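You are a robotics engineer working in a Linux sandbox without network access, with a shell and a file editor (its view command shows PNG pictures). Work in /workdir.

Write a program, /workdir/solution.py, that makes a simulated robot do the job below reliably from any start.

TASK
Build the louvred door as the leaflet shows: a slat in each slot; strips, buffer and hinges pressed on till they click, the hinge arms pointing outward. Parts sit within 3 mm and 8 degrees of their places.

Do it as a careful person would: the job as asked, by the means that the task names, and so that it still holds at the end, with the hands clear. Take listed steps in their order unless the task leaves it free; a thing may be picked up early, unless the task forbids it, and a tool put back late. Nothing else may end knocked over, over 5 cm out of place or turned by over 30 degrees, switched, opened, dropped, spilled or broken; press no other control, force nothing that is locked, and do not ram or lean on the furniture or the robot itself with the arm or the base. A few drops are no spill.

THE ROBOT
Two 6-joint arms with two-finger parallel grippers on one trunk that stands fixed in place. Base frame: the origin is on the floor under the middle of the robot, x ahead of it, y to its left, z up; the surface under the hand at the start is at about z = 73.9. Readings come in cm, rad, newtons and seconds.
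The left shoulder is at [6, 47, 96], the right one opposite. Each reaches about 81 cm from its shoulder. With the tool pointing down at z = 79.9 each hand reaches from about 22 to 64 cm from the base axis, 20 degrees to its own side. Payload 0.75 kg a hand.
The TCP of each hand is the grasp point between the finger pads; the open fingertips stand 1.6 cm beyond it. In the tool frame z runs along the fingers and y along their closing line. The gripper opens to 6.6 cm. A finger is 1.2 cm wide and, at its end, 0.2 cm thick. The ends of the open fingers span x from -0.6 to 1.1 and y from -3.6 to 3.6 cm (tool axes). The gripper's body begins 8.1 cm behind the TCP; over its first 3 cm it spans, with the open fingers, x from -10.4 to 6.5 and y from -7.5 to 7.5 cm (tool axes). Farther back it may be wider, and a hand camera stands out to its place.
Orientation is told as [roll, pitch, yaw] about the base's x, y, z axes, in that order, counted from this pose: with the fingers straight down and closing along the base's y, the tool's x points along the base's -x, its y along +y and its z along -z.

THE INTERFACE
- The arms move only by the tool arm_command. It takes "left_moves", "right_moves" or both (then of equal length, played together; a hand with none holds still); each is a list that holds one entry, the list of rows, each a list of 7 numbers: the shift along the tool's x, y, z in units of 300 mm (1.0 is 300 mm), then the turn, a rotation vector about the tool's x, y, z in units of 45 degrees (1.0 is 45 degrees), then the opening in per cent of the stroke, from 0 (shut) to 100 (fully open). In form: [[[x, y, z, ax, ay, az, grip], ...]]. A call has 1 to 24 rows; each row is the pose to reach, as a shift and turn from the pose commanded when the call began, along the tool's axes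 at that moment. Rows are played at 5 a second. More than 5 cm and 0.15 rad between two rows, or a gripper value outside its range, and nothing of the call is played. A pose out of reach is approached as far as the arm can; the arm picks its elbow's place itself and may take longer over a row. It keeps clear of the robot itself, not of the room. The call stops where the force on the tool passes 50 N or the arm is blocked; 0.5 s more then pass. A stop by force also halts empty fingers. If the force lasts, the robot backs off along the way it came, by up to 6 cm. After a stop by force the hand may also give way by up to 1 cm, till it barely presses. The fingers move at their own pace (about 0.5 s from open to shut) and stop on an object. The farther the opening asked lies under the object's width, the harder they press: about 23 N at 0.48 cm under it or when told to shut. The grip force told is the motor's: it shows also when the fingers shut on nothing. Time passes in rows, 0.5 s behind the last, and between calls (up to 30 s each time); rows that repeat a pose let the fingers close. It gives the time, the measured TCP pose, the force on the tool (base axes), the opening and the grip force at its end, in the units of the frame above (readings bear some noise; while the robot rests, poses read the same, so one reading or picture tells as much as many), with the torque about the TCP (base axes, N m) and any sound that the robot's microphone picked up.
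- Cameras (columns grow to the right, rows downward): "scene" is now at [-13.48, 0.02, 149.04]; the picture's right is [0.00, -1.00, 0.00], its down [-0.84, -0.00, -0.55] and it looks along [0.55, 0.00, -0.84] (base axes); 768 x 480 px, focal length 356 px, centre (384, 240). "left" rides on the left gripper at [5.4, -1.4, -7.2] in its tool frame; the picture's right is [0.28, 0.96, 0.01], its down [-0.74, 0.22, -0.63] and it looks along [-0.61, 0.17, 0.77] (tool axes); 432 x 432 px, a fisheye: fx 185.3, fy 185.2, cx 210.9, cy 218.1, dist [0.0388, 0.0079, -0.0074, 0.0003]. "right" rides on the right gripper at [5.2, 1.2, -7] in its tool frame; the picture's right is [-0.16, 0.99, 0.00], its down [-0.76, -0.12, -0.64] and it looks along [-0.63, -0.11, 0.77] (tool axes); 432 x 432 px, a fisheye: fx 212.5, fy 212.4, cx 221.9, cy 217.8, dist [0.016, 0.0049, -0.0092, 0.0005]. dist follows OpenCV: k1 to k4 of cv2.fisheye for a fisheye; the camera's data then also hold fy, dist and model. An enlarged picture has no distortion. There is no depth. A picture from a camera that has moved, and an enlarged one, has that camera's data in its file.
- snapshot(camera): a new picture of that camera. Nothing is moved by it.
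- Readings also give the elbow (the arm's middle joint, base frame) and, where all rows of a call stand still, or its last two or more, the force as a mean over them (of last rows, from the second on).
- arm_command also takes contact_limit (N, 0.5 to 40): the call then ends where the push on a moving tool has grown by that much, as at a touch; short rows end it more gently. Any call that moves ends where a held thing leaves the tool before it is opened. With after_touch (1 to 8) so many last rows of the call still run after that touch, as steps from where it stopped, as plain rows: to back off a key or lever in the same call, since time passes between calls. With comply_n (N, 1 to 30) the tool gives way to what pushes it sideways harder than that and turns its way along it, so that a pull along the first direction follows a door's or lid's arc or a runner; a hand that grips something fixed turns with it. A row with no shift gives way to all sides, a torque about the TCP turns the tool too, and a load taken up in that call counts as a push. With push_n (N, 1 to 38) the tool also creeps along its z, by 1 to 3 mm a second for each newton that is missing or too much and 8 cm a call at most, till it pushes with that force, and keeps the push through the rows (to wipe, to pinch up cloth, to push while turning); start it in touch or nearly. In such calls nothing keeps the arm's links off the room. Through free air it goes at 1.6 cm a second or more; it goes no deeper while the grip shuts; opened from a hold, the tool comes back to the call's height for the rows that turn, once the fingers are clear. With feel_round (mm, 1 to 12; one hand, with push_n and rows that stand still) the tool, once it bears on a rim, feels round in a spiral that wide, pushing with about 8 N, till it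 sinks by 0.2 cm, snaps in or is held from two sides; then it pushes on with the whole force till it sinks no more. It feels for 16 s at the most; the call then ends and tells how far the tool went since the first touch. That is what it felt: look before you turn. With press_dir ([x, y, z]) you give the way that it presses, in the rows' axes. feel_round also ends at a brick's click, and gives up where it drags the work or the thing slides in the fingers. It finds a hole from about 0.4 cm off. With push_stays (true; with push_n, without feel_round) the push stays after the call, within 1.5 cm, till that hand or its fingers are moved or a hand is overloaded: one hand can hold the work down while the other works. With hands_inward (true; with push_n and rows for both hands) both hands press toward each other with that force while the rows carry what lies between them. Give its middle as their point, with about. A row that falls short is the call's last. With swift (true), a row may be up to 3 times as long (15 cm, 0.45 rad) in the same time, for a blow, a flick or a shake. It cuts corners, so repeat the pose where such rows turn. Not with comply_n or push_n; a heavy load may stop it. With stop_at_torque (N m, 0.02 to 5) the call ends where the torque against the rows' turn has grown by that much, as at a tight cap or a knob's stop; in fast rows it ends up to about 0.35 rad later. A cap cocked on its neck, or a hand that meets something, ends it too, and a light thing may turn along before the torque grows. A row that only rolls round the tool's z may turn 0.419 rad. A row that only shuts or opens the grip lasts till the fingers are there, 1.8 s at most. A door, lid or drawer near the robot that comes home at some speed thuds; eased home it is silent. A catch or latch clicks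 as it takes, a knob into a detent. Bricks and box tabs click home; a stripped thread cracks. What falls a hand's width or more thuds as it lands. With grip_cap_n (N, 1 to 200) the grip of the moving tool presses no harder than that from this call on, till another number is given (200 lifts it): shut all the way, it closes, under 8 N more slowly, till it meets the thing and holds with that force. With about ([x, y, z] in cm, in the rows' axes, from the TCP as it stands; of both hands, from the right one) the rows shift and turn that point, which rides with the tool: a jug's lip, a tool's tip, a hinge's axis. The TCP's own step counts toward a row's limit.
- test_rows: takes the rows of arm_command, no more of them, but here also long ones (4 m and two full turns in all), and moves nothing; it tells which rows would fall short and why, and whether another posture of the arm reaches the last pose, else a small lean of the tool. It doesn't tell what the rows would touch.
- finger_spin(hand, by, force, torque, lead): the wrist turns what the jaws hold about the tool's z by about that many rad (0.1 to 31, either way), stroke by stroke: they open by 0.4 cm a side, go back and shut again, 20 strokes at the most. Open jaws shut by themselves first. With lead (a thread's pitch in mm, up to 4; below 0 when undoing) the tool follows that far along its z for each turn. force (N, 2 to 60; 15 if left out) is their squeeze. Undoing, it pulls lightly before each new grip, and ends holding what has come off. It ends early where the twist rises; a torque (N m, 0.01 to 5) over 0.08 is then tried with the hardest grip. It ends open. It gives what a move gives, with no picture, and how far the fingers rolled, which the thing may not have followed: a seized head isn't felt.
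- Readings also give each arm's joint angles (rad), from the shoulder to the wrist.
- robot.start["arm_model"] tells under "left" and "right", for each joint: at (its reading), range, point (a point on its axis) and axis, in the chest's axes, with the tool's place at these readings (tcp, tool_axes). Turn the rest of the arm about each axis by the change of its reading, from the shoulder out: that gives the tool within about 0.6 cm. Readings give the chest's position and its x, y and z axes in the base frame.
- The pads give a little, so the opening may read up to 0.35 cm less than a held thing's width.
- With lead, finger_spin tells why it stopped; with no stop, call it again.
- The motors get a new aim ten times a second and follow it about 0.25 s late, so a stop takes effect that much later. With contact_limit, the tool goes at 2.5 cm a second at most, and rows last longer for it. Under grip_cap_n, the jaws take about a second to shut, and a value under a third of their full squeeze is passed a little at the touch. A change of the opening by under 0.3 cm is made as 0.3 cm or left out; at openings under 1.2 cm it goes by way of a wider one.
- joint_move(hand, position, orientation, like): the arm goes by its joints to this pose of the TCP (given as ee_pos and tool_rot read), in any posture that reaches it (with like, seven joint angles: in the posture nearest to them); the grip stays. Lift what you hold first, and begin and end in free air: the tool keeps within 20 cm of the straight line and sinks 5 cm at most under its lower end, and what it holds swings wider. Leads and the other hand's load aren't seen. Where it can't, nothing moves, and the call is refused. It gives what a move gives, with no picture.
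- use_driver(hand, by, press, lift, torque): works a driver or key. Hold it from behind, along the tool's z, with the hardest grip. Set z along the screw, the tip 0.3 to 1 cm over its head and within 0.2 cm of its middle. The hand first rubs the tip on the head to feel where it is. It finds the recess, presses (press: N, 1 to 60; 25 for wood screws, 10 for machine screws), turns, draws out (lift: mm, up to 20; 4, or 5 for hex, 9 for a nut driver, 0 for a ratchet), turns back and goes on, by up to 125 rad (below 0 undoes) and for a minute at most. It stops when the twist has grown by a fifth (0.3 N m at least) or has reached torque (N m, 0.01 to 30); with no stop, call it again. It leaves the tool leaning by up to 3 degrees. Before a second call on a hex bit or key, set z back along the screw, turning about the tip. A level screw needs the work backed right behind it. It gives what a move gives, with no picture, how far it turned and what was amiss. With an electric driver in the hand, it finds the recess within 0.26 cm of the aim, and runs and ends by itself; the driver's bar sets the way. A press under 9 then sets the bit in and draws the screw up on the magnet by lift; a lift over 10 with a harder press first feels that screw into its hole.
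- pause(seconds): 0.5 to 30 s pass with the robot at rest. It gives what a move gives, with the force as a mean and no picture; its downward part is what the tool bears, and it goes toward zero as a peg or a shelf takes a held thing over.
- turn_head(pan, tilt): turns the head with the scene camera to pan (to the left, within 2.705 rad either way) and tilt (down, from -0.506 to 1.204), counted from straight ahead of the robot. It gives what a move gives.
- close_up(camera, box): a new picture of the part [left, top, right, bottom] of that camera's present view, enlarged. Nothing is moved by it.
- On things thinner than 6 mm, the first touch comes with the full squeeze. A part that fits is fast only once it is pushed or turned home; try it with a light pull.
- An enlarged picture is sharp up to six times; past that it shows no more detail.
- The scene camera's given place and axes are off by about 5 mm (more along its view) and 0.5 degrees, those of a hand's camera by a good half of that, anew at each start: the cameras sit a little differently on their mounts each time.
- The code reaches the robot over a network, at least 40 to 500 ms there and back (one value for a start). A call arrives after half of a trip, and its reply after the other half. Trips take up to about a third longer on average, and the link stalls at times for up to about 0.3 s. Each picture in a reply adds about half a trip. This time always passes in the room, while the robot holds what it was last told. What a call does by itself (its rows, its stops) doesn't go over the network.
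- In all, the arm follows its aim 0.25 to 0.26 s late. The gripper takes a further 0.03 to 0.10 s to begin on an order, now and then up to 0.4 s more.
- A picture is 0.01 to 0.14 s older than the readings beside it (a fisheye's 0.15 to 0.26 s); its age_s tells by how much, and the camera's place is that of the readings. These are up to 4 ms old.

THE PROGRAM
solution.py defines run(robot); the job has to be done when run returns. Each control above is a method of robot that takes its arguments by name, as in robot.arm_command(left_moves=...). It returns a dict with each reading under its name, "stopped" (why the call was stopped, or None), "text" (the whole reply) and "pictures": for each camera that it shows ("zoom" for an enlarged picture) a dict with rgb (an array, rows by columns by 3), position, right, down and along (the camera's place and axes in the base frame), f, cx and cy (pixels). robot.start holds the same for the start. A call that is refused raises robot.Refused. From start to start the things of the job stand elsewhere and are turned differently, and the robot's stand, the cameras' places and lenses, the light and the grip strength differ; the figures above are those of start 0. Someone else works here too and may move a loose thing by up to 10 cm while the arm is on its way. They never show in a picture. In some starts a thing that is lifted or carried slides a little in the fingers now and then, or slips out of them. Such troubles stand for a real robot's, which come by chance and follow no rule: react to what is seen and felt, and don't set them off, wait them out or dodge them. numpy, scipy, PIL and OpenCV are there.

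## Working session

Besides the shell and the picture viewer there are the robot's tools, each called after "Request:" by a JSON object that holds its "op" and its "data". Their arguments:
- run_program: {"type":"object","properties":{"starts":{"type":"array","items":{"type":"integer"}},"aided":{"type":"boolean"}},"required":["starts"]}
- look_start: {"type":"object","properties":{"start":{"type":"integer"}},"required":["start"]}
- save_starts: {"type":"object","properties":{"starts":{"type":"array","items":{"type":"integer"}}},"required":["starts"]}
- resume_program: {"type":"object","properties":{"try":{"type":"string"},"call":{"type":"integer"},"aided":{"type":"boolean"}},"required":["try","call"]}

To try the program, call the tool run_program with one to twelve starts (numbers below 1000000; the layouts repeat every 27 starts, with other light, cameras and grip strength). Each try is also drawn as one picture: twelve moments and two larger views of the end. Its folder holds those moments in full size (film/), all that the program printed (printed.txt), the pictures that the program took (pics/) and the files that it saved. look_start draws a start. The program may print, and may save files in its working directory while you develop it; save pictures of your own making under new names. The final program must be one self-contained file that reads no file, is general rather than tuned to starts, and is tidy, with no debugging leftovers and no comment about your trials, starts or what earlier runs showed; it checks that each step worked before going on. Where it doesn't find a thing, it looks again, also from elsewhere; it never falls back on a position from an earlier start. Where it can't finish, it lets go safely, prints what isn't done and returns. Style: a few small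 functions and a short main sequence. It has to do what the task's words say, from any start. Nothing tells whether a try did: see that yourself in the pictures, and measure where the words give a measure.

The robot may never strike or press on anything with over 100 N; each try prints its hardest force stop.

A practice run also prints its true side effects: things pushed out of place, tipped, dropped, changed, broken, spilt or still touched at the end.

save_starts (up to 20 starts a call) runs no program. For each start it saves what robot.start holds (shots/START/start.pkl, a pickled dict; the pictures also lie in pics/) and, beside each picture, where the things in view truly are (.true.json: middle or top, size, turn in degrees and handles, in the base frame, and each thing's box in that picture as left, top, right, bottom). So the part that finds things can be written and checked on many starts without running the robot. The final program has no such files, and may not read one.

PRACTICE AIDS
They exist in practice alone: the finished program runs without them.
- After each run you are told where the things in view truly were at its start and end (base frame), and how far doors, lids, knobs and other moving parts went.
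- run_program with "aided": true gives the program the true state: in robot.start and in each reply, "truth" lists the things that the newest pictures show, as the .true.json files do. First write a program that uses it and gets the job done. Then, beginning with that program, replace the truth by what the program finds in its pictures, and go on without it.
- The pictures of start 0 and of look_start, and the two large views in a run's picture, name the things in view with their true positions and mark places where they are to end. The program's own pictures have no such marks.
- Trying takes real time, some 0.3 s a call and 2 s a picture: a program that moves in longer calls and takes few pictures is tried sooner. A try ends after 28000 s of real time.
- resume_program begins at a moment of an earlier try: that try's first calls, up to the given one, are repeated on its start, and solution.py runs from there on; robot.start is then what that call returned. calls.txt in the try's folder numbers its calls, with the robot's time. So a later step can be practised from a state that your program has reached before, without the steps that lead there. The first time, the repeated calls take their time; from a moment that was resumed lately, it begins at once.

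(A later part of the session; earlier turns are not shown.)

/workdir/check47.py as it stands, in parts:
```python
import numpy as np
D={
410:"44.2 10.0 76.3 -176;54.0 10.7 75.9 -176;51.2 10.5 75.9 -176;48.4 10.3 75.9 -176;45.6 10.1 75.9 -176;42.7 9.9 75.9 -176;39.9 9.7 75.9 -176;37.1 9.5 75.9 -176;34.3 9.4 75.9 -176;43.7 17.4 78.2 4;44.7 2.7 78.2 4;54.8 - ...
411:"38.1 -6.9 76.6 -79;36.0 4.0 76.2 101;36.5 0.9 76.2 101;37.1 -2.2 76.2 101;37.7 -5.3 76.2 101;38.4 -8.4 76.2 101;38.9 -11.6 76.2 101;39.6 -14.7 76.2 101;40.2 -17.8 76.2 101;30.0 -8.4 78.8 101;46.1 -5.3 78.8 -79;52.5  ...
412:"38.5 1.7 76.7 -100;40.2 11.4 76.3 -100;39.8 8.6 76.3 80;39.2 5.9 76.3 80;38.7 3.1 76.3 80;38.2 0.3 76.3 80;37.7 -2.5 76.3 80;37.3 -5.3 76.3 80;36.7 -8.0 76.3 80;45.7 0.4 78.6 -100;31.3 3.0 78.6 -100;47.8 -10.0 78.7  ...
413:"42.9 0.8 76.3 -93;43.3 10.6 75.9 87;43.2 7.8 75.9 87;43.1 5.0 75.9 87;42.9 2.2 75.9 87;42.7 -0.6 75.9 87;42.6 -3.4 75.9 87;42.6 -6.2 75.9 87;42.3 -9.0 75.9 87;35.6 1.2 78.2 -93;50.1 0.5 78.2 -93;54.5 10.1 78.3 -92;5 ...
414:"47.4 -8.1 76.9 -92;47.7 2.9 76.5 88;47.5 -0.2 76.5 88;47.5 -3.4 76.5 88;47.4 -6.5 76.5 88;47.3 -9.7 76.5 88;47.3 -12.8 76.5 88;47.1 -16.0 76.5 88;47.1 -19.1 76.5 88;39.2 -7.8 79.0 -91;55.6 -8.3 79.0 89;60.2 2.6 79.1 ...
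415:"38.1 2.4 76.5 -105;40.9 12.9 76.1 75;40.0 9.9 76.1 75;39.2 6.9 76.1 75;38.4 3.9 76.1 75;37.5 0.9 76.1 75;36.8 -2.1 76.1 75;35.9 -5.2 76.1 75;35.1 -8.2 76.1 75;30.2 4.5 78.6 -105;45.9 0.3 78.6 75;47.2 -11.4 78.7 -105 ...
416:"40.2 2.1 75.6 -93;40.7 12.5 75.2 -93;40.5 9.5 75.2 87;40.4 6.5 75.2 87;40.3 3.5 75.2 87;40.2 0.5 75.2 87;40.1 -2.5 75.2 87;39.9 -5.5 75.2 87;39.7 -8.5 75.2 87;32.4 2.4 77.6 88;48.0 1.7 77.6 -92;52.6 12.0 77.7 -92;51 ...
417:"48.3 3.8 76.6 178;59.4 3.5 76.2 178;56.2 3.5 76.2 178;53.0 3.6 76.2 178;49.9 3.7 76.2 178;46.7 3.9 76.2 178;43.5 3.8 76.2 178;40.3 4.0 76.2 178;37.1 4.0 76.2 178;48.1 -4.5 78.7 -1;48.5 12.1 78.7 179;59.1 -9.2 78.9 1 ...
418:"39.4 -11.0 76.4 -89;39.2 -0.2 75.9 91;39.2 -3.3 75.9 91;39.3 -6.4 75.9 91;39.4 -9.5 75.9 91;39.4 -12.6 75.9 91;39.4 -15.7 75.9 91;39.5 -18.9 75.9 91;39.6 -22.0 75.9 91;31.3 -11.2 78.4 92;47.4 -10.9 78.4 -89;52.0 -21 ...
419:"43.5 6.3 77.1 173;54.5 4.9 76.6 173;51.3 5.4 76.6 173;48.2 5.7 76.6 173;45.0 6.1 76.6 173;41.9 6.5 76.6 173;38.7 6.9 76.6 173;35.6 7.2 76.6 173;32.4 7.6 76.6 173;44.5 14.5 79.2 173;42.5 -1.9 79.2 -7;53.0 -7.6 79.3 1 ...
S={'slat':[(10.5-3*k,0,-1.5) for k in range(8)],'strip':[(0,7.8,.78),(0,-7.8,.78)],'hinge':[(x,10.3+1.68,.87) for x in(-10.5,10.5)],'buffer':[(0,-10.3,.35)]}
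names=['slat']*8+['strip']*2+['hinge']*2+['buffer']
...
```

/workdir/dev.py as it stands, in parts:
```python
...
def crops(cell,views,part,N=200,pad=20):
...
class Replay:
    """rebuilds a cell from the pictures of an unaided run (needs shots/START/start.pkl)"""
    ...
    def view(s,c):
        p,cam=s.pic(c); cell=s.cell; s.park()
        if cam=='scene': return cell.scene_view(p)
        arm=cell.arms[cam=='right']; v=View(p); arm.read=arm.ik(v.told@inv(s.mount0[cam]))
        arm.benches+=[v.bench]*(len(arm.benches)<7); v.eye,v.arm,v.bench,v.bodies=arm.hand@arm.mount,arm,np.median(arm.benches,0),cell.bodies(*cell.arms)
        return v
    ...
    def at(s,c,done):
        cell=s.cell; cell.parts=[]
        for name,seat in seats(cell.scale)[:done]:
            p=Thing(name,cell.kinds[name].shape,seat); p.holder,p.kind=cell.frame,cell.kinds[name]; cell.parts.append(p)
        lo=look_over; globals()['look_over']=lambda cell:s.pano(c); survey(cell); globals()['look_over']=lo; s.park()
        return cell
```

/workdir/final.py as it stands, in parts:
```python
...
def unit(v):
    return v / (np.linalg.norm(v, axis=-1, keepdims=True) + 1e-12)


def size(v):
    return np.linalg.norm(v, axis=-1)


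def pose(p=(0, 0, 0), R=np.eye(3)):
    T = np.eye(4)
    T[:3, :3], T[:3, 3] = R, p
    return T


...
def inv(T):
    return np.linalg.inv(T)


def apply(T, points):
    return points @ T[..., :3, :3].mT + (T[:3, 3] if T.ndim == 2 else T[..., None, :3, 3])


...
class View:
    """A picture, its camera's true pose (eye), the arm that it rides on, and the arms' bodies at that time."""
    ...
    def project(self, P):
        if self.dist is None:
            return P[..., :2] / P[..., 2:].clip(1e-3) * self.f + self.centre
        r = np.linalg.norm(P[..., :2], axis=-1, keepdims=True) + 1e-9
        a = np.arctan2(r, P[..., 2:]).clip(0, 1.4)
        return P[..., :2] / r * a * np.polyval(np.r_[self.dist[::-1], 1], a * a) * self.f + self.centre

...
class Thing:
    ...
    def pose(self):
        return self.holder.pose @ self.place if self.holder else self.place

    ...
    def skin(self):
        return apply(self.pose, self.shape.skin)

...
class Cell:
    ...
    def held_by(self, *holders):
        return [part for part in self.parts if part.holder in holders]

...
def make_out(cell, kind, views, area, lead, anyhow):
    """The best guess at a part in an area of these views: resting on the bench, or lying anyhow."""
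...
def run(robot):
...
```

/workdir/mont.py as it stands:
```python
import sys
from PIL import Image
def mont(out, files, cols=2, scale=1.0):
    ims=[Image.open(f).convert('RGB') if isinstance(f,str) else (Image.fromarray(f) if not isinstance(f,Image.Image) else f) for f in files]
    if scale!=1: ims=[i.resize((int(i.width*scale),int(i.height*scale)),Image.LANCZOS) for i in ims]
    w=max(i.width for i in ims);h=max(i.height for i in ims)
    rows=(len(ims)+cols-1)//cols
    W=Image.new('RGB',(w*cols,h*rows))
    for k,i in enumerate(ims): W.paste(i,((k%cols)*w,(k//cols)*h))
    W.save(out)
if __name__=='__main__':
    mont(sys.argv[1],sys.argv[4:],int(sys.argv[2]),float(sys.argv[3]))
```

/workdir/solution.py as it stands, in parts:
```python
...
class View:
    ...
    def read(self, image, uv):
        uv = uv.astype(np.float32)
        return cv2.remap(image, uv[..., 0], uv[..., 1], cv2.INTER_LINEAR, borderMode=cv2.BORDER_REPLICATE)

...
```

```bash
cd /workdir; sed -n '/^LOOKS/,/^def find_frame/p' src/g_find.py | head -190
```

```text
LOOKS = {
    "frame": Look("cream", (8, 40), [(-Z, 0)], 0.52),
    "holder": Look("wood", (5, 31), [(-Z, 0), (X, 0)], 0.58),
    "racked slat": Look("lit blue", (4, 22), [(-Z, 0.8)], 0.62),
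    "slat": Look("blue", (4, 20), [(X, 0), (-Z, 0)], 0.53),
    "strip": Look("white", (6, 36), [(-Z, 0), (X, 0), (Z, 0)], 0.58),
    "hinge": Look("steel", (1.2, 7), [(down, 0) for down in HINGE_DOWNS] + [(-Z, 0.55)], 0.5),
    "buffer": Look("grey", (0.5, 3.2), [(X, 0)], 0.33),
}
FOUND_PLAY = np.array([0.4, 0.4, 0.1, 0.03, 0.03, 0.06])
CLOSE_PLAY = np.array([0.4, 0.4, 0.3, 0.09, 0.09, 0.06])


def surface(samples, depth=0.0):
    """The places of edge samples on the rounded surface, or that deep under it."""
    return samples[:, :3] + (samples[:, 12:13] - depth) * unit(samples[:, 6:9] + samples[:, 9:12])


def spots(shape, paint):
    """Points just inside a shape, where its paint shows."""
    rims = shape.samples[size(shape.samples[:, 6:9] - shape.samples[:, 9:12]) > 0.1]
    if paint == "lit blue":
        rims = rims[rims[:, 2] > rims[:, 2].max() - 0.05]
    return surface(rims[np.linspace(0, len(rims) - 1, 24).astype(int)], 0.25)


def guesses(view, shape, down, level, segments):
    """Poses of a shape resting at a level, such that one of its long edges runs along one of the segments."""
    R = Rotation.align_vectors(-Z, down)[0].as_matrix()
    P, along = surface(shape.samples) @ R.T, shape.samples[:, 3:6] @ R.T
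    _, line, count = np.unique(np.c_[np.cross(P, along), along].round(2), axis=0, return_inverse=True, return_counts=True)
    usable = np.flatnonzero((count[line] > 0.6 * count.max()) & (np.abs(along[:, 2]) < 0.8))
    i, j = (index.ravel() for index in np.meshgrid(np.arange(len(segments)), usable[::len(usable) // 250 + 1]))
    points = view.ground(segments.mean(1)[i], level + P[j, 2] - np.min(shape.skin @ R[2]))
    plane = np.cross(*view.rays(segments).swapaxes(0, 1))[i]
    heading = np.arctan2(plane[:, 1], plane[:, 0]) - np.arctan2(along[j, 1], along[j, 0])
    swing = np.arccos(np.clip(-plane[:, 2] * along[j, 2] / size(plane[:, :2]) / size(along[j, :2]), -1, 1))
    j, points = np.r_[j, j], np.r_[points, points]
    poses = np.tile(np.eye(4), (len(j), 1, 1))
    poses[:, :3, :3] = Rotation.from_rotvec(np.outer(np.r_[heading + swing, heading - swing], Z)).as_matrix() @ R
    poses[:, :3, 3] = points - np.einsum("nij,nj->ni", poses[:, :3, :3], surface(shape.samples)[j])
    sight = np.einsum("nij,ni->nj", poses[:, :3, :3], view.eye[:3, 3] - points)
    facing = np.sum(np.einsum("nki,ni->nk", shape.samples[j, 6:12].reshape(-1, 2, 3), sight) > 0, 1)
    return poses[(facing == 1) | (facing * shape.samples[j, 13] == 2)]


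def painted(view, shape, paint, poses, unseen, trust=0.0):
    """How well the colours suit a shape at each of these poses; unseen(points) tells which points don't count."""
    T = inv(view.eye) @ poses
    points = apply(T, spots(shape, paint))
    seen = ~unseen(points.reshape(-1, 3)).reshape(points.shape[:2]) + 1e-6
    share = np.average(view.at(view.paints[paint], view.project(points)), 1, seen)
    share = trust + (share - trust) * (3 * seen.mean(1)).clip(0, 1)
    if not len(shape.dots):
        return share
    tone = np.average(view.at(view.tone, view.project(points)).mean(2), 1, seen)
    dots = apply(T, shape.dots)
    black = ((tone[:, None] - view.at(view.tone, view.project(dots)).mean(2)) / 0.2).clip(0, 1)
    black[unseen(dots.reshape(-1, 3)).reshape(black.shape)] = 0.7
    facing = (4 * -np.sum(T[:, :3, 2] * unit(T[:, :3, 3]), 1) + 4 * (paint == "grey")).clip(0, 1)
    return share * (0.9 + facing * (0.5 * black.mean(1) - 0.4))


def edged(view, paint, uv, normals, rim, tolerance):
    """How well the picture bears out each edge sample; beyond an outline the paint should end, which can't be told on the door."""
    weight, on_door = (0.2, 0.5) if paint in ("steel", "wood") else (0.6, 0)
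    beyond = np.where(view.at(view.door, uv + 4 * normals), on_door, view.at(view.paints[paint], uv + 4 * normals))
    return (1 - weight * rim * beyond) / (1 + (view.edge_distance(uv, normals) / tolerance) ** 2)


def outlined(view, shape, paint, poses, covered):
    """How well the edges suit a shape at each of these poses; covered ones count a little against it."""
    samples = shape.samples[RANDOM.permutation(len(shape.samples))[:160]]
    T = inv(view.eye) @ poses
    f1, f2 = (inv(T)[:, :3, 3] @ n.T - np.sum(n * samples[:, :3], 1) for n in (samples[:, 6:9], samples[:, 9:12]))
    i, j = np.nonzero((f1 * f2 < 0) | ((f1 > 0) & (samples[:, 13] > 0)))
    uv, ahead, inside = (view.project(np.einsum("nij,nj->ni", T[i, :3, :3], P[j]) + T[i, :3, 3])
                         for P in (surface(samples), surface(samples) + 0.01 * samples[:, 3:6], surface(samples, 0.1)))
    normals = unit(ahead - uv)[:, ::-1] * [1, -1]
    normals[np.sum(normals * (inside - uv), 1) > 0] *= -1
    borne = edged(view, paint, uv, normals, f1[i, j] * f2[i, j] < 0, 2.5)
    seen = ~view.at(covered, uv) & view.shows(uv)
    return np.bincount(i, borne * seen, len(T)) / (np.bincount(i, 0.4 + 0.6 * seen, len(T)) + 1)


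def upright(poses):
    """A little less than 1 for poses that are upside down, as these are rare."""
    return np.where(poses[..., 2, 2] < -0.7, 0.85, 1)


def rating(view, shape, paint, poses, covered, most=6000):
    """Colours and edges together; only the poses with the best colours are rated."""
    colours = painted(view, shape, paint, poses, lambda P: view.at(covered, view.project(P)))
    good, scores = np.flatnonzero(colours > max(0.3, np.sort(colours)[-most:].min(initial=1) - 1e-3)), np.zeros(len(poses))
    for some in np.array_split(good, len(good) // 4000 + 1):
        scores[some] = colours[some] * outlined(view, shape, paint, poses[some], covered)
    return scores * upright(poses)


def breed(kind, views, poses, vary):
    """The pose of a part that suits the views best, bred from these; vary(poses, k) gives changed ones."""
    masks, paint = [view.covered(view.bodies) for view in views], LOOKS[kind.name].paint
    for k in np.geomspace(1, 0.1, 8):
        scores = sum(rating(view, kind.shape, paint, poses, mask, 1500) for view, mask in zip(views, masks))
        best = poses[np.argsort(-scores)[:30]]
        poses = np.r_[best, vary(best.repeat(10, 0), k)]
    return best[0]


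def evidence(fit, paint):
    """For each view of a fit: how well the colours suit its first thing, how well each edge sample does, and how many are hidden."""
    for view, ((shape, T), *others) in zip(fit.views, fit.scenes(fit.x)):
        P, along, rim = view.edges(shape, T)
        seen = ~hidden(apply(T, P), others)
        colours = painted(view, shape, paint, (view.eye @ T)[None], lambda P: hidden(P, others) | ~view.shows(view.project(P)), 0.6)
        yield colours[0], edged(view, paint, *view.place(T, P[seen], along[seen]), rim[seen], 2.0), np.sum(~seen)


def likeness(fit, paint):
    """All that in one figure (0 to 1); what is hidden counts a little against the thing."""
    found = list(evidence(fit, paint))
    expected = 3 + sum(len(edges) + 0.2 * unseen / len(found) for _, edges, unseen in found)
    return sum(colours * edges.sum() for colours, edges, _ in found) / expected


def proposals(cell, view, name, shape, rests, known, area):
    """Rated poses of a thing in an area of a view, away from the known things."""
    paint, (shortest, longest), _, _ = LOOKS[name]
    covered, ends = view.covered(scene_of(known)), view.ground(view.segments, cell.table + 1.5)
    middles, lengths = ends.mean(1)[:, :2], size(ends[:, 0] - ends[:, 1])
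    keep = (lengths > shortest) & (lengths < longest) & np.all(middles.clip(*area) == middles, 1)
    keep &= ~view.at(covered, view.segments.mean(1))
    keep &= ~hidden(apply(inv(view.eye), ends.mean(1)), [(body, inv(view.eye) @ T) for body, T in view.bodies])
    poses, scores = np.zeros((0, 4, 4)), np.zeros(0)
    for down, level in rests * bool(keep.any()):
        more = guesses(view, shape, down, cell.table + level, view.segments[keep])
        rated = rating(view, shape, paint, more, covered, min(6000, 48000 // len(rests)))
        poses, scores = np.r_[poses, more[rated > 0.1]], np.r_[scores, rated[rated > 0.1]]
    return poses, scores


def candidates(cell, view, name, shape, count, known, area=WORK_AREA):
    """The likeliest of them for a thing that rests on the bench, each unlike the others."""
    poses, scores = proposals(cell, view, name, shape, LOOKS[name].rests, known, area)
    points, best = apply(poses, shape.skin.mean(0)[None])[:, 0], []
    while len(best) < count and np.any(scores > 0.1):
        i = np.argmax(scores)
        best.append(Thing(name, shape, poses[i]))
        apart = size(points - points[i])
        axes = np.sum(poses[:, :3, :3] * poses[i, :3, :3], 1)
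        alike = axes[:, 2] > 0.9 if name == "buffer" else (axes if name in ("hinge", "frame") else np.abs(axes)).min(1) > 0.97
        overlaps = (apart < 2.5) | (clearance(shape, apply(inv(poses[i]), points)[:, None]) < 1)
        scores = scores * np.where(alike & (apart < min(2.5, 0.15 * LOOKS[name].lengths[1])), 0, 1 - 0.1 * overlaps)
    return best


def unobstructed(cell, shape, poses):
    """At which poses a shape is not sunk in the door, another part or the backdrop."""
    points = apply(poses, spots(shape, None))[:, :, None]
    solids = [thing for thing in cell.things() if thing.name not in ("rack", "holder")]
    return np.any([clearance(thing.bulk, apply(inv(thing.pose), points)) < 0 for thing in solids], 0).mean(1) < 0.3


def sift(cell, things, views, count, play):
    """Fits each of the things to the views and sorts them, the best first; gives up to count that are borne out."""
    for thing in things:
        fit = cell.fit({thing: play}, views, live=False).refine()
        thing.likeness, thing.place = likeness(fit, LOOKS[thing.name].paint), thing.nudged(untwist(fit.x[:6]))
        thing.likeness *= unobstructed(cell, thing.shape, thing.pose[None])[0]
    things.sort(key=lambda thing: -thing.likeness * upright(thing.pose))
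    trace_rated([(thing.likeness, thing) for thing in things])
    found = []
    for thing in (thing for thing in things if thing.likeness > LOOKS[thing.name].least):
        uv = views[0].pixels(apply(thing.pose, spots(thing.shape, LOOKS[thing.name].paint)))
        near = [other for other in found if gap(other.bulk, thing.bulk, inv(other.pose) @ thing.pose) < 1.5]
        if views[0].at(views[0].covered(scene_of(near)), uv).mean() < 0.4:
            found.append(thing)
    log("find", things and things[0].name, count, [("*" if t in found else "") + "%d" % (100 * t.likeness) for t in things[:count + 3]], *[t.pose[:3, 3].round(1) for t in found[:3]])
    return found[:count]


def find(cell, view, name, shape, count):
    """Up to count more things of a kind that the panorama shows."""
    things = candidates(cell, view, name, shape, count + 10, cell.things())
    return sift(cell, things, [view], count, FOUND_PLAY)


def possible(cell, kind, poses):
    """Those of the poses at which a part is not sunk in anything."""
    poses = poses[cell.room(cell.arms[0], kind.shape.scaled(0.87, False), poses) > -0.15]
```

```bash
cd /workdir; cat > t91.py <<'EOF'
"""t91.py RUN survey_call done x y zoomcall hand1 hand2 : replay of a close look under both masks"""
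from dev import *
import dev
dev.log=lambda *a:None
run,sc,done,x,y,*calls=sys.argv[1:]; sc,done=int(sc),int(done); c=np.array([float(x),float(y)]); calls=list(map(int,calls))
R=Replay(run); cell=R.at(sc,done)
part=min(cell.held_by(None),key=lambda p:size(p.skin.mean(0)[:2]-c)); print(part.name,part.likeness,part.skin.mean(0),part.pose[:3,2]); cell.parts.remove(part)
new=View.covered
def old(self, scene, spare=3):
    mask = np.zeros(self.size[::-1], np.uint8)
    for P in (apply(inv(self.eye) @ T, hull) for shape, T in scene for hull in shape.hulls):
        P = P[unit(P)[:, 2] > 0.2]
        if len(P):
            cv2.fillConvexPoly(mask, cv2.convexHull(self.project(P).round().astype(np.int32)), 1)
    return cv2.dilate(mask, np.ones((3, 3)), iterations=spare) > 0
cell.arms[1].width=float(os.environ.get('W',6.6)); rows=[]
reach=size(part.shape.skin).max()+2; area=part.skin.mean(0)[:2]+[[-reach],[reach]]
for nm,f in (('old',old),('new',new),('new',new)):
    View.covered=f; views=[R.view(k) for k in calls[::-1]]
    g=make_out(cell,cell.kinds['hinge'],views,area,part.pose,False); print(run,nm,round(g.likeness,3),g.skin.mean(0),g.pose[:3,2],flush=True); rows.append(crops(cell,views,g,200))
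cv2.imwrite(f'o_{run[-3:]}.png',np.vstack(rows[:2])[...,::-1])
EOF
(timeout 570 python t91.py 052_start440 959 11 47.3 -42.7 951 954 957 > o_0.txt 2>&1 & W=3.0 timeout 570 python t91.py 052_start446 723 11 63.6 -42 714 717 721 > o_1.txt 2>&1; wait); tail -5 o_0.txt o_1.txt | cut -c1-250; python -c "
import cv2,numpy as np; cv2.imwrite('v.png',np.hstack([cv2.imread('o_440.png'),cv2.imread('o_446.png')]))"; for f in o_0.txt o_1.txt; do tail -n 5 $f | cut -c1-250; done
```

```text
buffer 0.7515547714132484 [ 52.213 -24.124  74.733] [-0.487  0.873 -0.016]
052_start440 old 0.145 [ 50.19  -22.103  75.461] [ 0.831  0.157 -0.533]
052_start440 new 0.13 [ 50.281 -21.855  75.637] [ 0.832  0.136 -0.537]
052_start440 new 0.136 [ 50.196 -22.813  75.54 ] [ 0.839  0.137 -0.527]
hinge 0.7446952258299623 [ 62.629 -42.722  76.82 ] [-0.009  0.003  1.   ]
052_start446 old 0.593 [ 62.734 -42.792  76.727] [-0.012  0.003  1.   ]
052_start446 new 0.624 [ 62.5   -42.923  76.753] [-0.005 -0.021  1.   ]
052_start446 new 0.593 [ 62.734 -42.792  76.727] [-0.012  0.003  1.   ]tail: option used in invalid context -- 5
```

View /workdir/v.png

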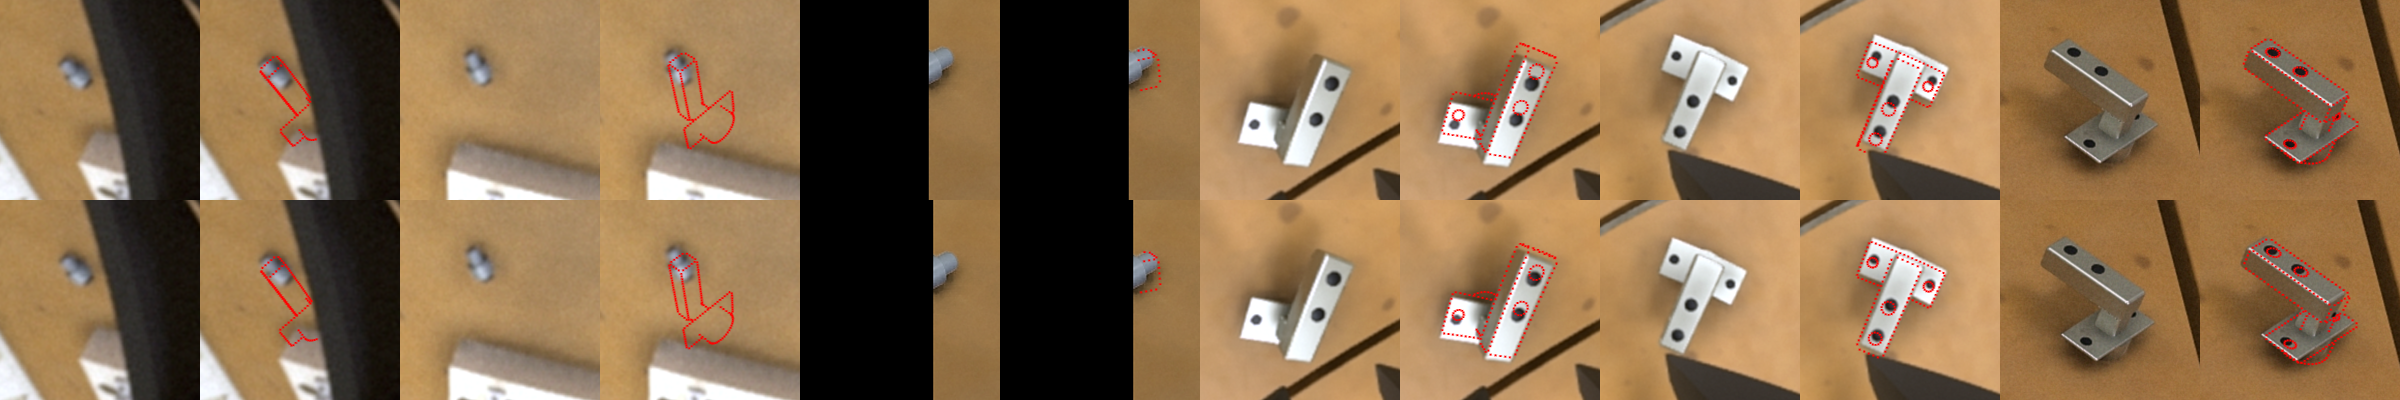

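```bash
cd /workdir && rm -rf runs/051_*/pics runs/048_start42[0-356]/pics runs/049_*/pics runs/050_*/pics runs/052_start44[1245678]/pics; du -sh runs; cmp solution.py bak/final_051.py && echo same
```

```text
5.8G	runs
same
```

Request:
{"op": "run_program", "data": {"starts": [449,450,451,452,453,454,455,456]}}

```text
start 449: the program ran to its end; ended at 2207 s after 1143 calls; force stops 0; side effects: none; picture: runs/054_start449/film.png
truly, at the start (base frame, cm): door frame middle [44.2, 2.8, 75.5], turned -96.0 degrees; louvre slat middle [42.3, 47.5, 75.7], turned 157.0 degrees; louvre slat middle [41.5, 44.6, 75.7], turned 157.0 degrees; louvre slat middle [40.4, 42.0, 75.7], turned 157.0 degrees; louvre slat middle [39.3, 39.3, 75.7], turned 157.0 degrees; louvre slat middle [38.1, 36.7, 75.7], turned 157.0 degrees; louvre slat middle [37.0, 34.0, 75.7], turned 157.0 degrees; louvre slat middle [35.8, 31.3, 75.7], turned 157.0 degrees; louvre slat middle [34.7, 28.7, 75.7], turned 157.0 degrees; cover strip middle [41.1, -18.5, 74.2], turned 1.0 degrees; cover strip middle [39.5, -22.4, 74.2], turned -178.0 degrees; door hinge middle [35.5, -40.5, 75.4], turned -120.0 degrees; door hinge middle [66.5, -31.3, 75.4], turned 41.0 degrees; door buffer middle [57.3, -13.2, 74.2], turned 76.0 degrees; slat rack middle [38.7, 38.0, 74.4], turned -113.0 degrees; hinge holder middle [38.4, -31.9, 74.2], turned -95.0 degrees
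truly, at the end (base frame, cm): door frame middle [44.0, 4.7, 75.5], turned -98.0 degrees; louvre slat middle [45.4, 14.8, 75.2], turned 82.0 degrees; louvre slat middle [44.9, 11.9, 75.2], turned 82.0 degrees; louvre slat middle [44.5, 9.0, 75.2], turned 82.0 degrees; louvre slat middle [44.1, 6.2, 75.2], turned 82.0 degrees; louvre slat middle [43.7, 3.3, 75.2], turned 82.0 degrees; louvre slat middle [43.3, 0.4, 75.2], turned 82.0 degrees; louvre slat middle [43.0, -2.5, 75.2], turned 82.0 degrees; louvre slat middle [42.7, -5.3, 75.2], turned 82.0 degrees; cover strip middle [36.5, 5.8, 77.5], turned 82.0 degrees; cover strip middle [51.5, 3.7, 77.5], turned -98.0 degrees; door hinge middle [54.1, -6.9, 77.6], turned -98.0 degrees; door hinge middle [56.8, 13.3, 77.6], turned -97.0 degrees; door buffer middle [34.1, 6.1, 77.0], turned 41.0 degrees; plinth clip middle [39.4, -68.6, 75.7], turned -95.0 degrees; slat rack middle [38.7, 37.9, 74.4], turned -113.0 degrees
The door is built.

start 450: the program ran to its end; ended at 2018 s after 1122 calls; force stops 0; side effects: none; picture: runs/054_start450/film.png
truly, at the start (base frame, cm): door frame middle [39.5, -8.0, 75.3], turned -19.0 degrees; louvre slat middle [52.3, 31.9, 75.5], turned 68.0 degrees; louvre slat middle [51.1, 29.1, 75.5], turned 68.0 degrees; louvre slat middle [50.0, 26.2, 75.5], turned 68.0 degrees; louvre slat middle [48.9, 23.4, 75.5], turned 68.0 degrees; louvre slat middle [47.7, 20.5, 75.5], turned 68.0 degrees; louvre slat middle [46.6, 17.7, 75.5], turned 68.0 degrees; louvre slat middle [45.4, 14.8, 75.5], turned 68.0 degrees; louvre slat middle [44.3, 12.0, 75.5], turned 68.0 degrees; cover strip middle [31.5, -34.2, 73.9], turned -10.0 degrees; cover strip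 middle [35.1, -41.1, 73.9], turned -9.0 degrees; door hinge middle [55.7, -50.7, 74.4], turned 5.0 degrees; door hinge middle [26.8, -25.8, 74.4], turned -85.0 degrees; door buffer middle [38.5, -57.6, 73.9], turned -171.0 degrees; slat rack middle [48.3, 22.0, 74.1], turned -112.0 degrees; hinge holder middle [31.2, -47.3, 73.9], turned -100.0 degrees
truly, at the end (base frame, cm): door frame middle [39.2, -10.5, 75.3], turned -29.0 degrees; louvre slat middle [29.8, -5.3, 74.9], turned 151.0 degrees; louvre slat middle [32.5, -6.8, 74.9], turned 151.0 degrees; louvre slat middle [35.2, -8.3, 74.9], turned 151.0 degrees; louvre slat middle [37.9, -9.8, 74.9], turned 151.0 degrees; louvre slat middle [40.6, -11.2, 74.9], turned 151.0 degrees; louvre slat middle [43.3, -12.7, 74.9], turned 151.0 degrees; louvre slat middle [45.9, -14.2, 74.9], turned 151.0 degrees; louvre slat middle [48.7, -15.6, 74.9], turned 151.0 degrees; cover strip middle [35.4, -17.5, 77.4], turned 151.0 degrees; cover strip middle [43.0, -3.5, 77.4], turned 151.0 degrees; door hinge middle [54.5, -4.9, 77.5], turned -28.0 degrees; door hinge middle [35.7, 5.4, 77.5], turned -29.0 degrees; door buffer middle [34.2, -19.7, 76.9], turned -86.0 degrees; corner post middle [40.9, 69.4, 81.1], turned -105.0 degrees; hinge holder middle [31.2, -47.3, 73.9], turned -100.0 degrees
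The door is built.

start 451: the program ran to its end; ended at 1334 s after 894 calls; force stops 0; side effects: none; picture: runs/054_start451/film.png
truly, at the start (base frame, cm): door frame middle [43.0, -6.7, 75.9], turned 161.0 degrees; louvre slat middle [42.8, 35.7, 76.1], turned 82.0 degrees; louvre slat middle [41.7, 33.0, 76.1], turned 82.0 degrees; louvre slat middle [40.5, 30.3, 76.1], turned 82.0 degrees; louvre slat middle [39.3, 27.6, 76.1], turned 82.0 degrees; louvre slat middle [38.1, 24.9, 76.1], turned 82.0 degrees; louvre slat middle [37.0, 22.2, 76.1], turned 82.0 degrees; louvre slat middle [35.8, 19.5, 76.1], turned 82.0 degrees; louvre slat middle [34.6, 16.9, 76.1], turned 82.0 degrees; cover strip middle [40.4, -56.1, 74.6], turned -21.0 degrees; cover strip middle [50.9, -39.0, 74.6], turned 177.0 degrees; door hinge middle [37.6, -45.9, 76.4], turned -100.0 degrees; door hinge middle [29.8, -27.5, 75.8], turned -174.0 degrees; door buffer middle [54.2, -30.2, 74.6], turned -106.0 degrees; slat rack middle [38.7, 26.3, 74.8], turned -114.0 degrees; hinge holder middle [33.1, -45.1, 74.6], turned -100.0 degrees
truly, at the end (base frame, cm): door frame middle [43.2, -6.7, 75.9], turned 161.0 degrees; louvre slat middle [52.9, -10.0, 75.6], turned 161.0 degrees; louvre slat middle [50.1, -9.2, 75.6], turned 161.0 degrees; louvre slat middle [47.3, -8.2, 75.6], turned 161.0 degrees; louvre slat middle [44.5, -7.2, 75.6], turned 161.0 degrees; louvre slat middle [41.8, -6.3, 75.6], turned 161.0 degrees; louvre slat middle [39.0, -5.2, 75.6], turned 161.0 degrees; louvre slat middle [36.3, -4.2, 75.6], turned 161.0 degrees; louvre slat middle [33.5, -3.3, 75.6], turned 161.0 degrees; cover strip middle [40.7, -13.9, 77.9], turned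 -19.0 degrees; cover strip middle [45.7, 0.5, 77.9], turned -19.0 degrees; door hinge middle [29.7, -14.4, 78.1], turned 162.0 degrees; door hinge middle [49.0, -21.1, 78.1], turned 161.0 degrees; door buffer middle [46.5, 2.8, 77.5], turned 61.0 degrees; hinge holder middle [33.1, -45.1, 74.6], turned -100.0 degrees; corner post middle [40.9, 74.7, 81.8], turned -97.0 degrees
The door is built.

start 452: the program ran to its end; ended at 1619 s after 1009 calls; force stops 1, the hardest at 50 N; side effects: none; picture: runs/054_start452/film.png
truly, at the start (base frame, cm): door frame middle [46.3, -10.4, 76.2], turned -97.0 degrees; louvre slat middle [55.6, 32.8, 76.4], turned 83.0 degrees; louvre slat middle [55.4, 29.9, 76.4], turned 84.0 degrees; louvre slat middle [55.2, 26.9, 76.4], turned 84.0 degrees; louvre slat middle [55.0, 24.0, 76.4], turned 84.0 degrees; louvre slat middle [54.8, 21.1, 76.4], turned 83.0 degrees; louvre slat middle [54.6, 18.2, 76.4], turned 83.0 degrees; louvre slat middle [54.4, 15.2, 76.4], turned 84.0 degrees; louvre slat middle [54.2, 12.3, 76.4], turned 83.0 degrees; cover strip middle [46.6, -30.7, 74.8], turned -9.0 degrees; cover strip middle [55.0, -37.4, 74.8], turned -7.0 degrees; door hinge middle [40.7, -47.6, 76.0], turned -171.0 degrees; door hinge middle [33.3, -50.2, 76.0], turned -65.0 degrees; slat rack middle [54.9, 22.6, 75.0], turned -94.0 degrees
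truly, at the end (base frame, cm): door frame middle [44.1, -12.1, 76.2], turned -85.0 degrees; louvre slat middle [43.1, -1.9, 75.8], turned 95.0 degrees; louvre slat middle [43.4, -4.8, 75.8], turned 95.0 degrees; louvre slat middle [43.6, -7.7, 75.8], turned 95.0 degrees; louvre slat middle [43.9, -10.7, 75.8], turned 95.0 degrees; louvre slat middle [44.2, -13.6, 75.8], turned 95.0 degrees; louvre slat middle [44.5, -16.5, 75.8], turned 95.0 degrees; louvre slat middle [44.8, -19.4, 75.8], turned 95.0 degrees; louvre slat middle [45.2, -22.3, 75.8], turned 95.0 degrees; cover strip middle [36.6, -12.8, 78.1], turned 95.0 degrees; cover strip middle [51.7, -11.4, 78.2], turned 95.0 degrees; door hinge middle [54.8, -0.7, 78.3], turned -84.0 degrees; door hinge middle [56.7, -21.2, 78.3], turned -85.0 degrees; door buffer middle [34.1, -13.0, 77.7], turned 178.0 degrees; corner post middle [47.3, 73.4, 81.8], turned -100.0 degrees
The door is built.

start 453: the program ran to its end; ended at 1661 s after 1041 calls; force stops 0; side effects: none; picture: runs/054_start453/film.png
truly, at the start (base frame, cm): door frame middle [52.5, 2.2, 76.9], turned 172.0 degrees; louvre slat middle [62.9, 43.3, 77.1], turned 85.0 degrees; louvre slat middle [62.6, 40.2, 77.1], turned 85.0 degrees; louvre slat middle [62.3, 37.1, 77.1], turned 85.0 degrees; louvre slat middle [62.0, 34.0, 77.1], turned 85.0 degrees; louvre slat middle [61.7, 30.9, 77.1], turned 85.0 degrees; louvre slat middle [61.4, 27.9, 77.1], turned 85.0 degrees; louvre slat middle [61.2, 24.8, 77.1], turned 85.0 degrees; louvre slat middle [60.9, 21.7, 77.1], turned 85.0 degrees; cover strip middle [49.1, -16.1, 75.4], turned -5.0 degrees; cover strip middle [50.7, -27.2, 75.4], turned -12.0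 degrees; door hinge middle [43.5, -42.2, 76.7], turned 109.0 degrees; door hinge middle [32.7, -41.9, 76.0], turned 84.0 degrees; door buffer middle [60.2, -46.4, 75.4], turned -45.0 degrees; slat rack middle [61.9, 32.5, 75.6], turned -95.0 degrees; hinge holder middle [43.5, -35.3, 78.2], turned 78.0 degrees
truly, at the end (base frame, cm): door frame middle [52.6, 2.5, 76.9], turned 173.0 degrees; louvre slat middle [63.3, 1.0, 76.5], turned 173.0 degrees; louvre slat middle [60.2, 1.5, 76.5], turned 173.0 degrees; louvre slat middle [57.2, 1.9, 76.5], turned 173.0 degrees; louvre slat middle [54.1, 2.3, 76.5], turned 173.0 degrees; louvre slat middle [51.0, 2.6, 76.5], turned 173.0 degrees; louvre slat middle [48.0, 3.2, 76.5], turned 173.0 degrees; louvre slat middle [44.9, 3.4, 76.5], turned 173.0 degrees; louvre slat middle [41.8, 3.8, 76.5], turned 173.0 degrees; cover strip middle [53.6, 10.4, 78.9], turned 172.0 degrees; cover strip middle [51.5, -5.5, 78.9], turned -7.0 degrees; door hinge middle [61.7, -11.2, 79.1], turned 173.0 degrees; door hinge middle [40.3, -8.4, 79.1], turned 173.0 degrees; door buffer middle [54.0, 13.0, 78.5], turned -179.0 degrees; plinth clip middle [39.9, -72.0, 76.8], turned -102.0 degrees; hinge holder middle [43.5, -35.3, 78.2], turned 78.0 degrees
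The door is built.

start 454: the program ran to its end; ended at 2170 s after 1120 calls; force stops 0; side effects: none; picture: runs/054_start454/film.png
truly, at the start (base frame, cm): door frame middle [42.7, 6.9, 76.0], turned -106.0 degrees; louvre slat middle [56.5, 47.8, 76.2], turned 76.0 degrees; louvre slat middle [55.5, 44.8, 76.2], turned 76.0 degrees; louvre slat middle [54.5, 41.9, 76.2], turned 76.0 degrees; louvre slat middle [53.5, 38.9, 76.2], turned 76.0 degrees; louvre slat middle [52.5, 36.0, 76.2], turned 76.0 degrees; louvre slat middle [51.5, 33.0, 76.2], turned 76.0 degrees; louvre slat middle [50.6, 30.0, 76.2], turned 76.0 degrees; louvre slat middle [49.6, 27.1, 76.2], turned 76.0 degrees; cover strip middle [37.4, -15.1, 74.5], turned 154.0 degrees; cover strip middle [32.9, -22.2, 74.5], turned -17.0 degrees; door hinge middle [38.1, -37.6, 75.8], turned -106.0 degrees; door hinge middle [25.6, -36.0, 75.8], turned -4.0 degrees; door buffer middle [56.4, -8.1, 74.5], turned -39.0 degrees; slat rack middle [53.0, 37.4, 74.8], turned -108.0 degrees; hinge holder middle [32.7, -29.2, 74.6], turned 76.0 degrees
truly, at the end (base frame, cm): door frame middle [40.7, 5.7, 76.0], turned -119.0 degrees; louvre slat middle [46.1, 15.2, 75.6], turned -119.0 degrees; louvre slat middle [44.5, 12.5, 75.6], turned -119.0 degrees; louvre slat middle [43.0, 9.8, 75.6], turned -119.0 degrees; louvre slat middle [41.4, 7.1, 75.6], turned 61.0 degrees; louvre slat middle [39.9, 4.4, 75.6], turned 61.0 degrees; louvre slat middle [38.4, 1.7, 75.6], turned 61.0 degrees; louvre slat middle [36.9, -1.1, 75.6], turned 61.0 degrees; louvre slat middle [35.3, -3.8, 75.6], turned 61.0 degrees; cover strip middle [33.7, 9.7, 78.1], turned -119.0 degrees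; cover strip middle [47.8, 1.8, 78.1], turned 61.0 degrees; door hinge middle [56.9, 9.1, 78.2], turned -119.0 degrees; door hinge middle [46.2, -9.9, 78.2], turned -120.0 degrees; door buffer middle [31.4, 11.0, 77.6], turned -29.0 degrees; plinth clip middle [27.9, -66.0, 75.8], turned -104.0 degrees; leg plate middle [34.2, -67.6, 75.6], turned -104.0 degrees
The door is built.

start 455: the program ran to its end; ended at 1812 s after 1126 calls; force stops 0; side effects: none; picture: runs/054_start455/film.png
truly, at the start (base frame, cm): door frame middle [48.5, -1.1, 77.0], turned -98.0 degrees; louvre slat middle [58.8, 42.9, 77.2], turned 62.0 degrees; louvre slat middle [57.4, 40.2, 77.2], turned 62.0 degrees; louvre slat middle [55.9, 37.5, 77.2], turned 62.0 degrees; louvre slat middle [54.5, 34.7, 77.2], turned 62.0 degrees; louvre slat middle [53.1, 32.0, 77.2], turned 62.0 degrees; louvre slat middle [51.6, 29.3, 77.2], turned 62.0 degrees; louvre slat middle [50.2, 26.6, 77.2], turned 62.0 degrees; louvre slat middle [48.8, 23.9, 77.2], turned 62.0 degrees; cover strip middle [58.8, -28.9, 75.6], turned 171.0 degrees; cover strip middle [50.7, -22.6, 75.6], turned 172.0 degrees; door hinge middle [44.9, -42.7, 76.9], turned 31.0 degrees; door hinge middle [64.7, -46.1, 76.9], turned 109.0 degrees; door buffer middle [62.4, -35.9, 75.6], turned -97.0 degrees; hinge holder middle [38.2, -39.7, 75.7], turned -68.0 degrees; slat rack middle [53.8, 33.4, 75.8], turned -118.0 degrees
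truly, at the end (base frame, cm): door frame middle [49.5, -0.9, 77.0], turned -98.0 degrees; louvre slat middle [51.1, 9.7, 76.6], turned 82.0 degrees; louvre slat middle [50.6, 6.7, 76.6], turned 82.0 degrees; louvre slat middle [50.2, 3.6, 76.6], turned 82.0 degrees; louvre slat middle [49.7, 0.6, 76.6], turned 82.0 degrees; louvre slat middle [49.2, -2.4, 76.6], turned 82.0 degrees; louvre slat middle [48.8, -5.5, 76.6], turned 82.0 degrees; louvre slat middle [48.4, -8.5, 76.6], turned 82.0 degrees; louvre slat middle [47.9, -11.5, 76.6], turned 82.0 degrees; cover strip middle [57.4, -2.0, 79.1], turned -98.0 degrees; cover strip middle [41.6, 0.3, 79.1], turned -98.0 degrees; door hinge middle [63.1, 8.0, 79.2], turned -98.0 degrees; door hinge middle [60.0, -13.3, 79.2], turned -99.0 degrees; door buffer middle [39.0, 0.6, 78.6], turned -163.0 degrees; hinge holder middle [38.2, -39.7, 75.7], turned -68.0 degrees; plinth clip middle [37.4, -75.8, 77.0], turned -103.0 degrees
The door is built.

start 456: the program ran to its end; ended at 1619 s after 1078 calls; force stops 0; side effects: none; picture: runs/054_start456/film.png
truly, at the start (base frame, cm): door frame middle [48.0, -4.2, 75.4], turned 178.0 degrees; louvre slat middle [54.4, 34.8, 75.6], turned 99.0 degrees; louvre slat middle [54.8, 32.0, 75.6], turned 99.0 degrees; louvre slat middle [55.2, 29.2, 75.6], turned 99.0 degrees; louvre slat middle [55.7, 26.4, 75.6], turned 99.0 degrees; louvre slat middle [56.1, 23.6, 75.6], turned 99.0 degrees; louvre slat middle [56.5, 20.8, 75.6], turned 99.0 degrees; louvre slat middle [56.9, 18.0, 75.6], turned 99.0 degrees; louvre slat middle [57.3, 15.2, 75.6], turned 99.0 degrees; cover strip middle [45.1, -20.8, 74.0], turned -7.0 degrees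; cover strip middle [41.5, -29.5, 74.0], turned -13.0 degrees; door hinge middle [46.4, -48.6, 74.5], turned -134.0 degrees; door hinge middle [26.5, -32.5, 74.6], turned 24.0 degrees; door buffer middle [34.6, -44.4, 74.0], turned -138.0 degrees; slat rack middle [55.9, 25.0, 74.2], turned -81.0 degrees; hinge holder middle [42.7, -38.0, 74.1], turned -94.0 degrees
truly, at the end (base frame, cm): door frame middle [46.2, -7.4, 75.4], turned -169.0 degrees; louvre slat middle [56.0, -5.5, 75.0], turned -169.0 degrees; louvre slat middle [53.2, -6.1, 75.0], turned -169.0 degrees; louvre slat middle [50.4, -6.7, 75.0], turned -169.0 degrees; louvre slat middle [47.6, -7.2, 75.0], turned -169.0 degrees; louvre slat middle [44.8, -7.7, 75.0], turned -169.0 degrees; louvre slat middle [42.0, -8.3, 75.0], turned -169.0 degrees; louvre slat middle [39.2, -8.8, 75.0], turned -169.0 degrees; louvre slat middle [36.4, -9.4, 75.0], turned -169.0 degrees; cover strip middle [44.8, -0.2, 77.3], turned 11.0 degrees; cover strip middle [47.7, -14.7, 77.3], turned 11.0 degrees; door hinge middle [38.6, -20.4, 77.4], turned -169.0 degrees; door hinge middle [58.2, -16.6, 77.4], turned -169.0 degrees; door buffer middle [44.4, 2.2, 76.9], turned 70.0 degrees; corner post middle [45.4, 76.9, 81.1], turned -91.0 degrees; board rest middle [47.6, 58.7, 74.0], turned -118.0 degrees
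The door is built.
```

```bash
cd /workdir; cmp solution.py bak/final_051.py && cmp solution.py runs/054_start456/solution.py && echo same; python - <<'EOF'
s=open('check47.py').read()
tail=s[s.index("S={'slat'"):]
open('check54.py','w').write('''import numpy as np
D={
449:"44.0 4.7 75.5 -98;45.4 14.8 75.2 82;44.9 11.9 75.2 82;44.5 9.0 75.2 82;44.1 6.2 75.2 82;43.7 3.3 75.2 82;43.3 0.4 75.2 82;43.0 -2.5 75.2 82;42.7 -5.3 75.2 82;36.5 5.8 77.5 82;51.5 3.7 77.5 -98;54.1 -6.9 77.6 -98;56.8 13.3 77.6 -97;34.1 6.1 77.0 0",
450:"39.2 -10.5 75.3 -29;29.8 -5.3 74.9 151;32.5 -6.8 74.9 151;35.2 -8.3 74.9 151;37.9 -9.8 74.9 151;40.6 -11.2 74.9 151;43.3 -12.7 74.9 151;45.9 -14.2 74.9 151;48.7 -15.6 74.9 151;35.4 -17.5 77.4 151;43.0 -3.5 77.4 151;54.5 -4.9 77.5 -28;35.7 5.4 77.5 -29;34.2 -19.7 76.9 0",
451:"43.2 -6.7 75.9 161;52.9 -10.0 75.6 161;50.1 -9.2 75.6 161;47.3 -8.2 75.6 161;44.5 -7.2 75.6 161;41.8 -6.3 75.6 161;39.0 -5.2 75.6 161;36.3 -4.2 75.6 161;33.5 -3.3 75.6 161;40.7 -13.9 77.9 -19;45.7 0.5 77.9 -19;29.7 -14.4 78.1 162;49.0 -21.1 78.1 161;46.5 2.8 77.5 0",
452:"44.1 -12.1 76.2 -85;43.1 -1.9 75.8 95;43.4 -4.8 75.8 95;43.6 -7.7 75.8 95;43.9 -10.7 75.8 95;44.2 -13.6 75.8 95;44.5 -16.5 75.8 95;44.8 -19.4 75.8 95;45.2 -22.3 75.8 95;36.6 -12.8 78.1 95;51.7 -11.4 78.2 95;54.8 -0.7 78.3 -84;56.7 -21.2 78.3 -85;34.1 -13.0 77.7 0",
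453:"52.6 2.5 76.9 173;63.3 1.0 76.5 173;60.2 1.5 76.5 173;57.2 1.9 76.5 173;54.1 2.3 76.5 173;51.0 2.6 76.5 173;48.0 3.2 76.5 173;44.9 3.4 76.5 173;41.8 3.8 76.5 173;53.6 10.4 78.9 172;51.5 -5.5 78.9 -7;61.7 -11.2 79.1 173;40.3 -8.4 79.1 173;54.0 13.0 78.5 0",
454:"40.7 5.7 76.0 -119;46.1 15.2 75.6 -119;44.5 12.5 75.6 -119;43.0 9.8 75.6 -119;41.4 7.1 75.6 61;39.9 4.4 75.6 61;38.4 1.7 75.6 61;36.9 -1.1 75.6 61;35.3 -3.8 75.6 61;33.7 9.7 78.1 -119;47.8 1.8 78.1 61;56.9 9.1 78.2 -119;46.2 -9.9 78.2 -120;31.4 11.0 77.6 0",
455:"49.5 -0.9 77.0 -98;51.1 9.7 76.6 82;50.6 6.7 76.6 82;50.2 3.6 76.6 82;49.7 0.6 76.6 82;49.2 -2.4 76.6 82;48.8 -5.5 76.6 82;48.4 -8.5 76.6 82;47.9 -11.5 76.6 82;57.4 -2.0 79.1 -98;41.6 0.3 79.1 -98;63.1 8.0 79.2 -98;60.0 -13.3 79.2 -99;39.0 0.6 78.6 0",
456:"46.2 -7.4 75.4 -169;56.0 -5.5 75.0 -169;53.2 -6.1 75.0 -169;50.4 -6.7 75.0 -169;47.6 -7.2 75.0 -169;44.8 -7.7 75.0 -169;42.0 -8.3 75.0 -169;39.2 -8.8 75.0 -169;36.4 -9.4 75.0 -169;44.8 -0.2 77.3 11;47.7 -14.7 77.3 11;38.6 -20.4 77.4 -169;58.2 -16.6 77.4 -169;44.4 2.2 76.9 0"}
'''+tail)
EOF
python check54.py; python t83.py 054 449 450 451 452 453 454 455 456; grep -v -E "^[0-9]+ [0-9.]+ s [a-z_]+$" runs/054_start452/calls.txt | cut -c1-250 | head
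```

```text
same
449 seats 13 {'slat': 1.2, 'strip': 1.1, 'hinge': 2.1, 'buffer': 0.5} mm; yaw 1.0
450 seats 13 {'slat': 1.7, 'strip': 1.0, 'hinge': 1.3, 'buffer': 1.2} mm; yaw 1.0
451 seats 13 {'slat': 1.2, 'strip': 0.7, 'hinge': 2.0, 'buffer': 0.9} mm; yaw 1.0
452 seats 13 {'slat': 2.3, 'strip': 1.0, 'hinge': 1.9, 'buffer': 0.3} mm; yaw 1.0
453 seats 13 {'slat': 2.1, 'strip': 1.3, 'hinge': 1.9, 'buffer': 1.2} mm; yaw 1.0
454 seats 13 {'slat': 1.5, 'strip': 1.3, 'hinge': 1.2, 'buffer': 1.3} mm; yaw 1.0
455 seats 13 {'slat': 1.4, 'strip': 1.2, 'hinge': 1.7, 'buffer': 1.0} mm; yaw 1.0
456 seats 13 {'slat': 1.6, 'strip': 0.9, 'hinge': 1.1, 'buffer': 0.8} mm; yaw 0
449 351 348 ['4', '52', '966', '1005', '1021']
450 350 347 ['4', '52', '75', '389']
451 278 275 ['4', '53']
452 314 311 ['4', '53', '837']
453 338 335 ['4', '53', '477']
454 350 347 ['4', '52', '995']
455 341 338 ['4', '51']
456 349 346 ['4', '52', '919', '949']
```

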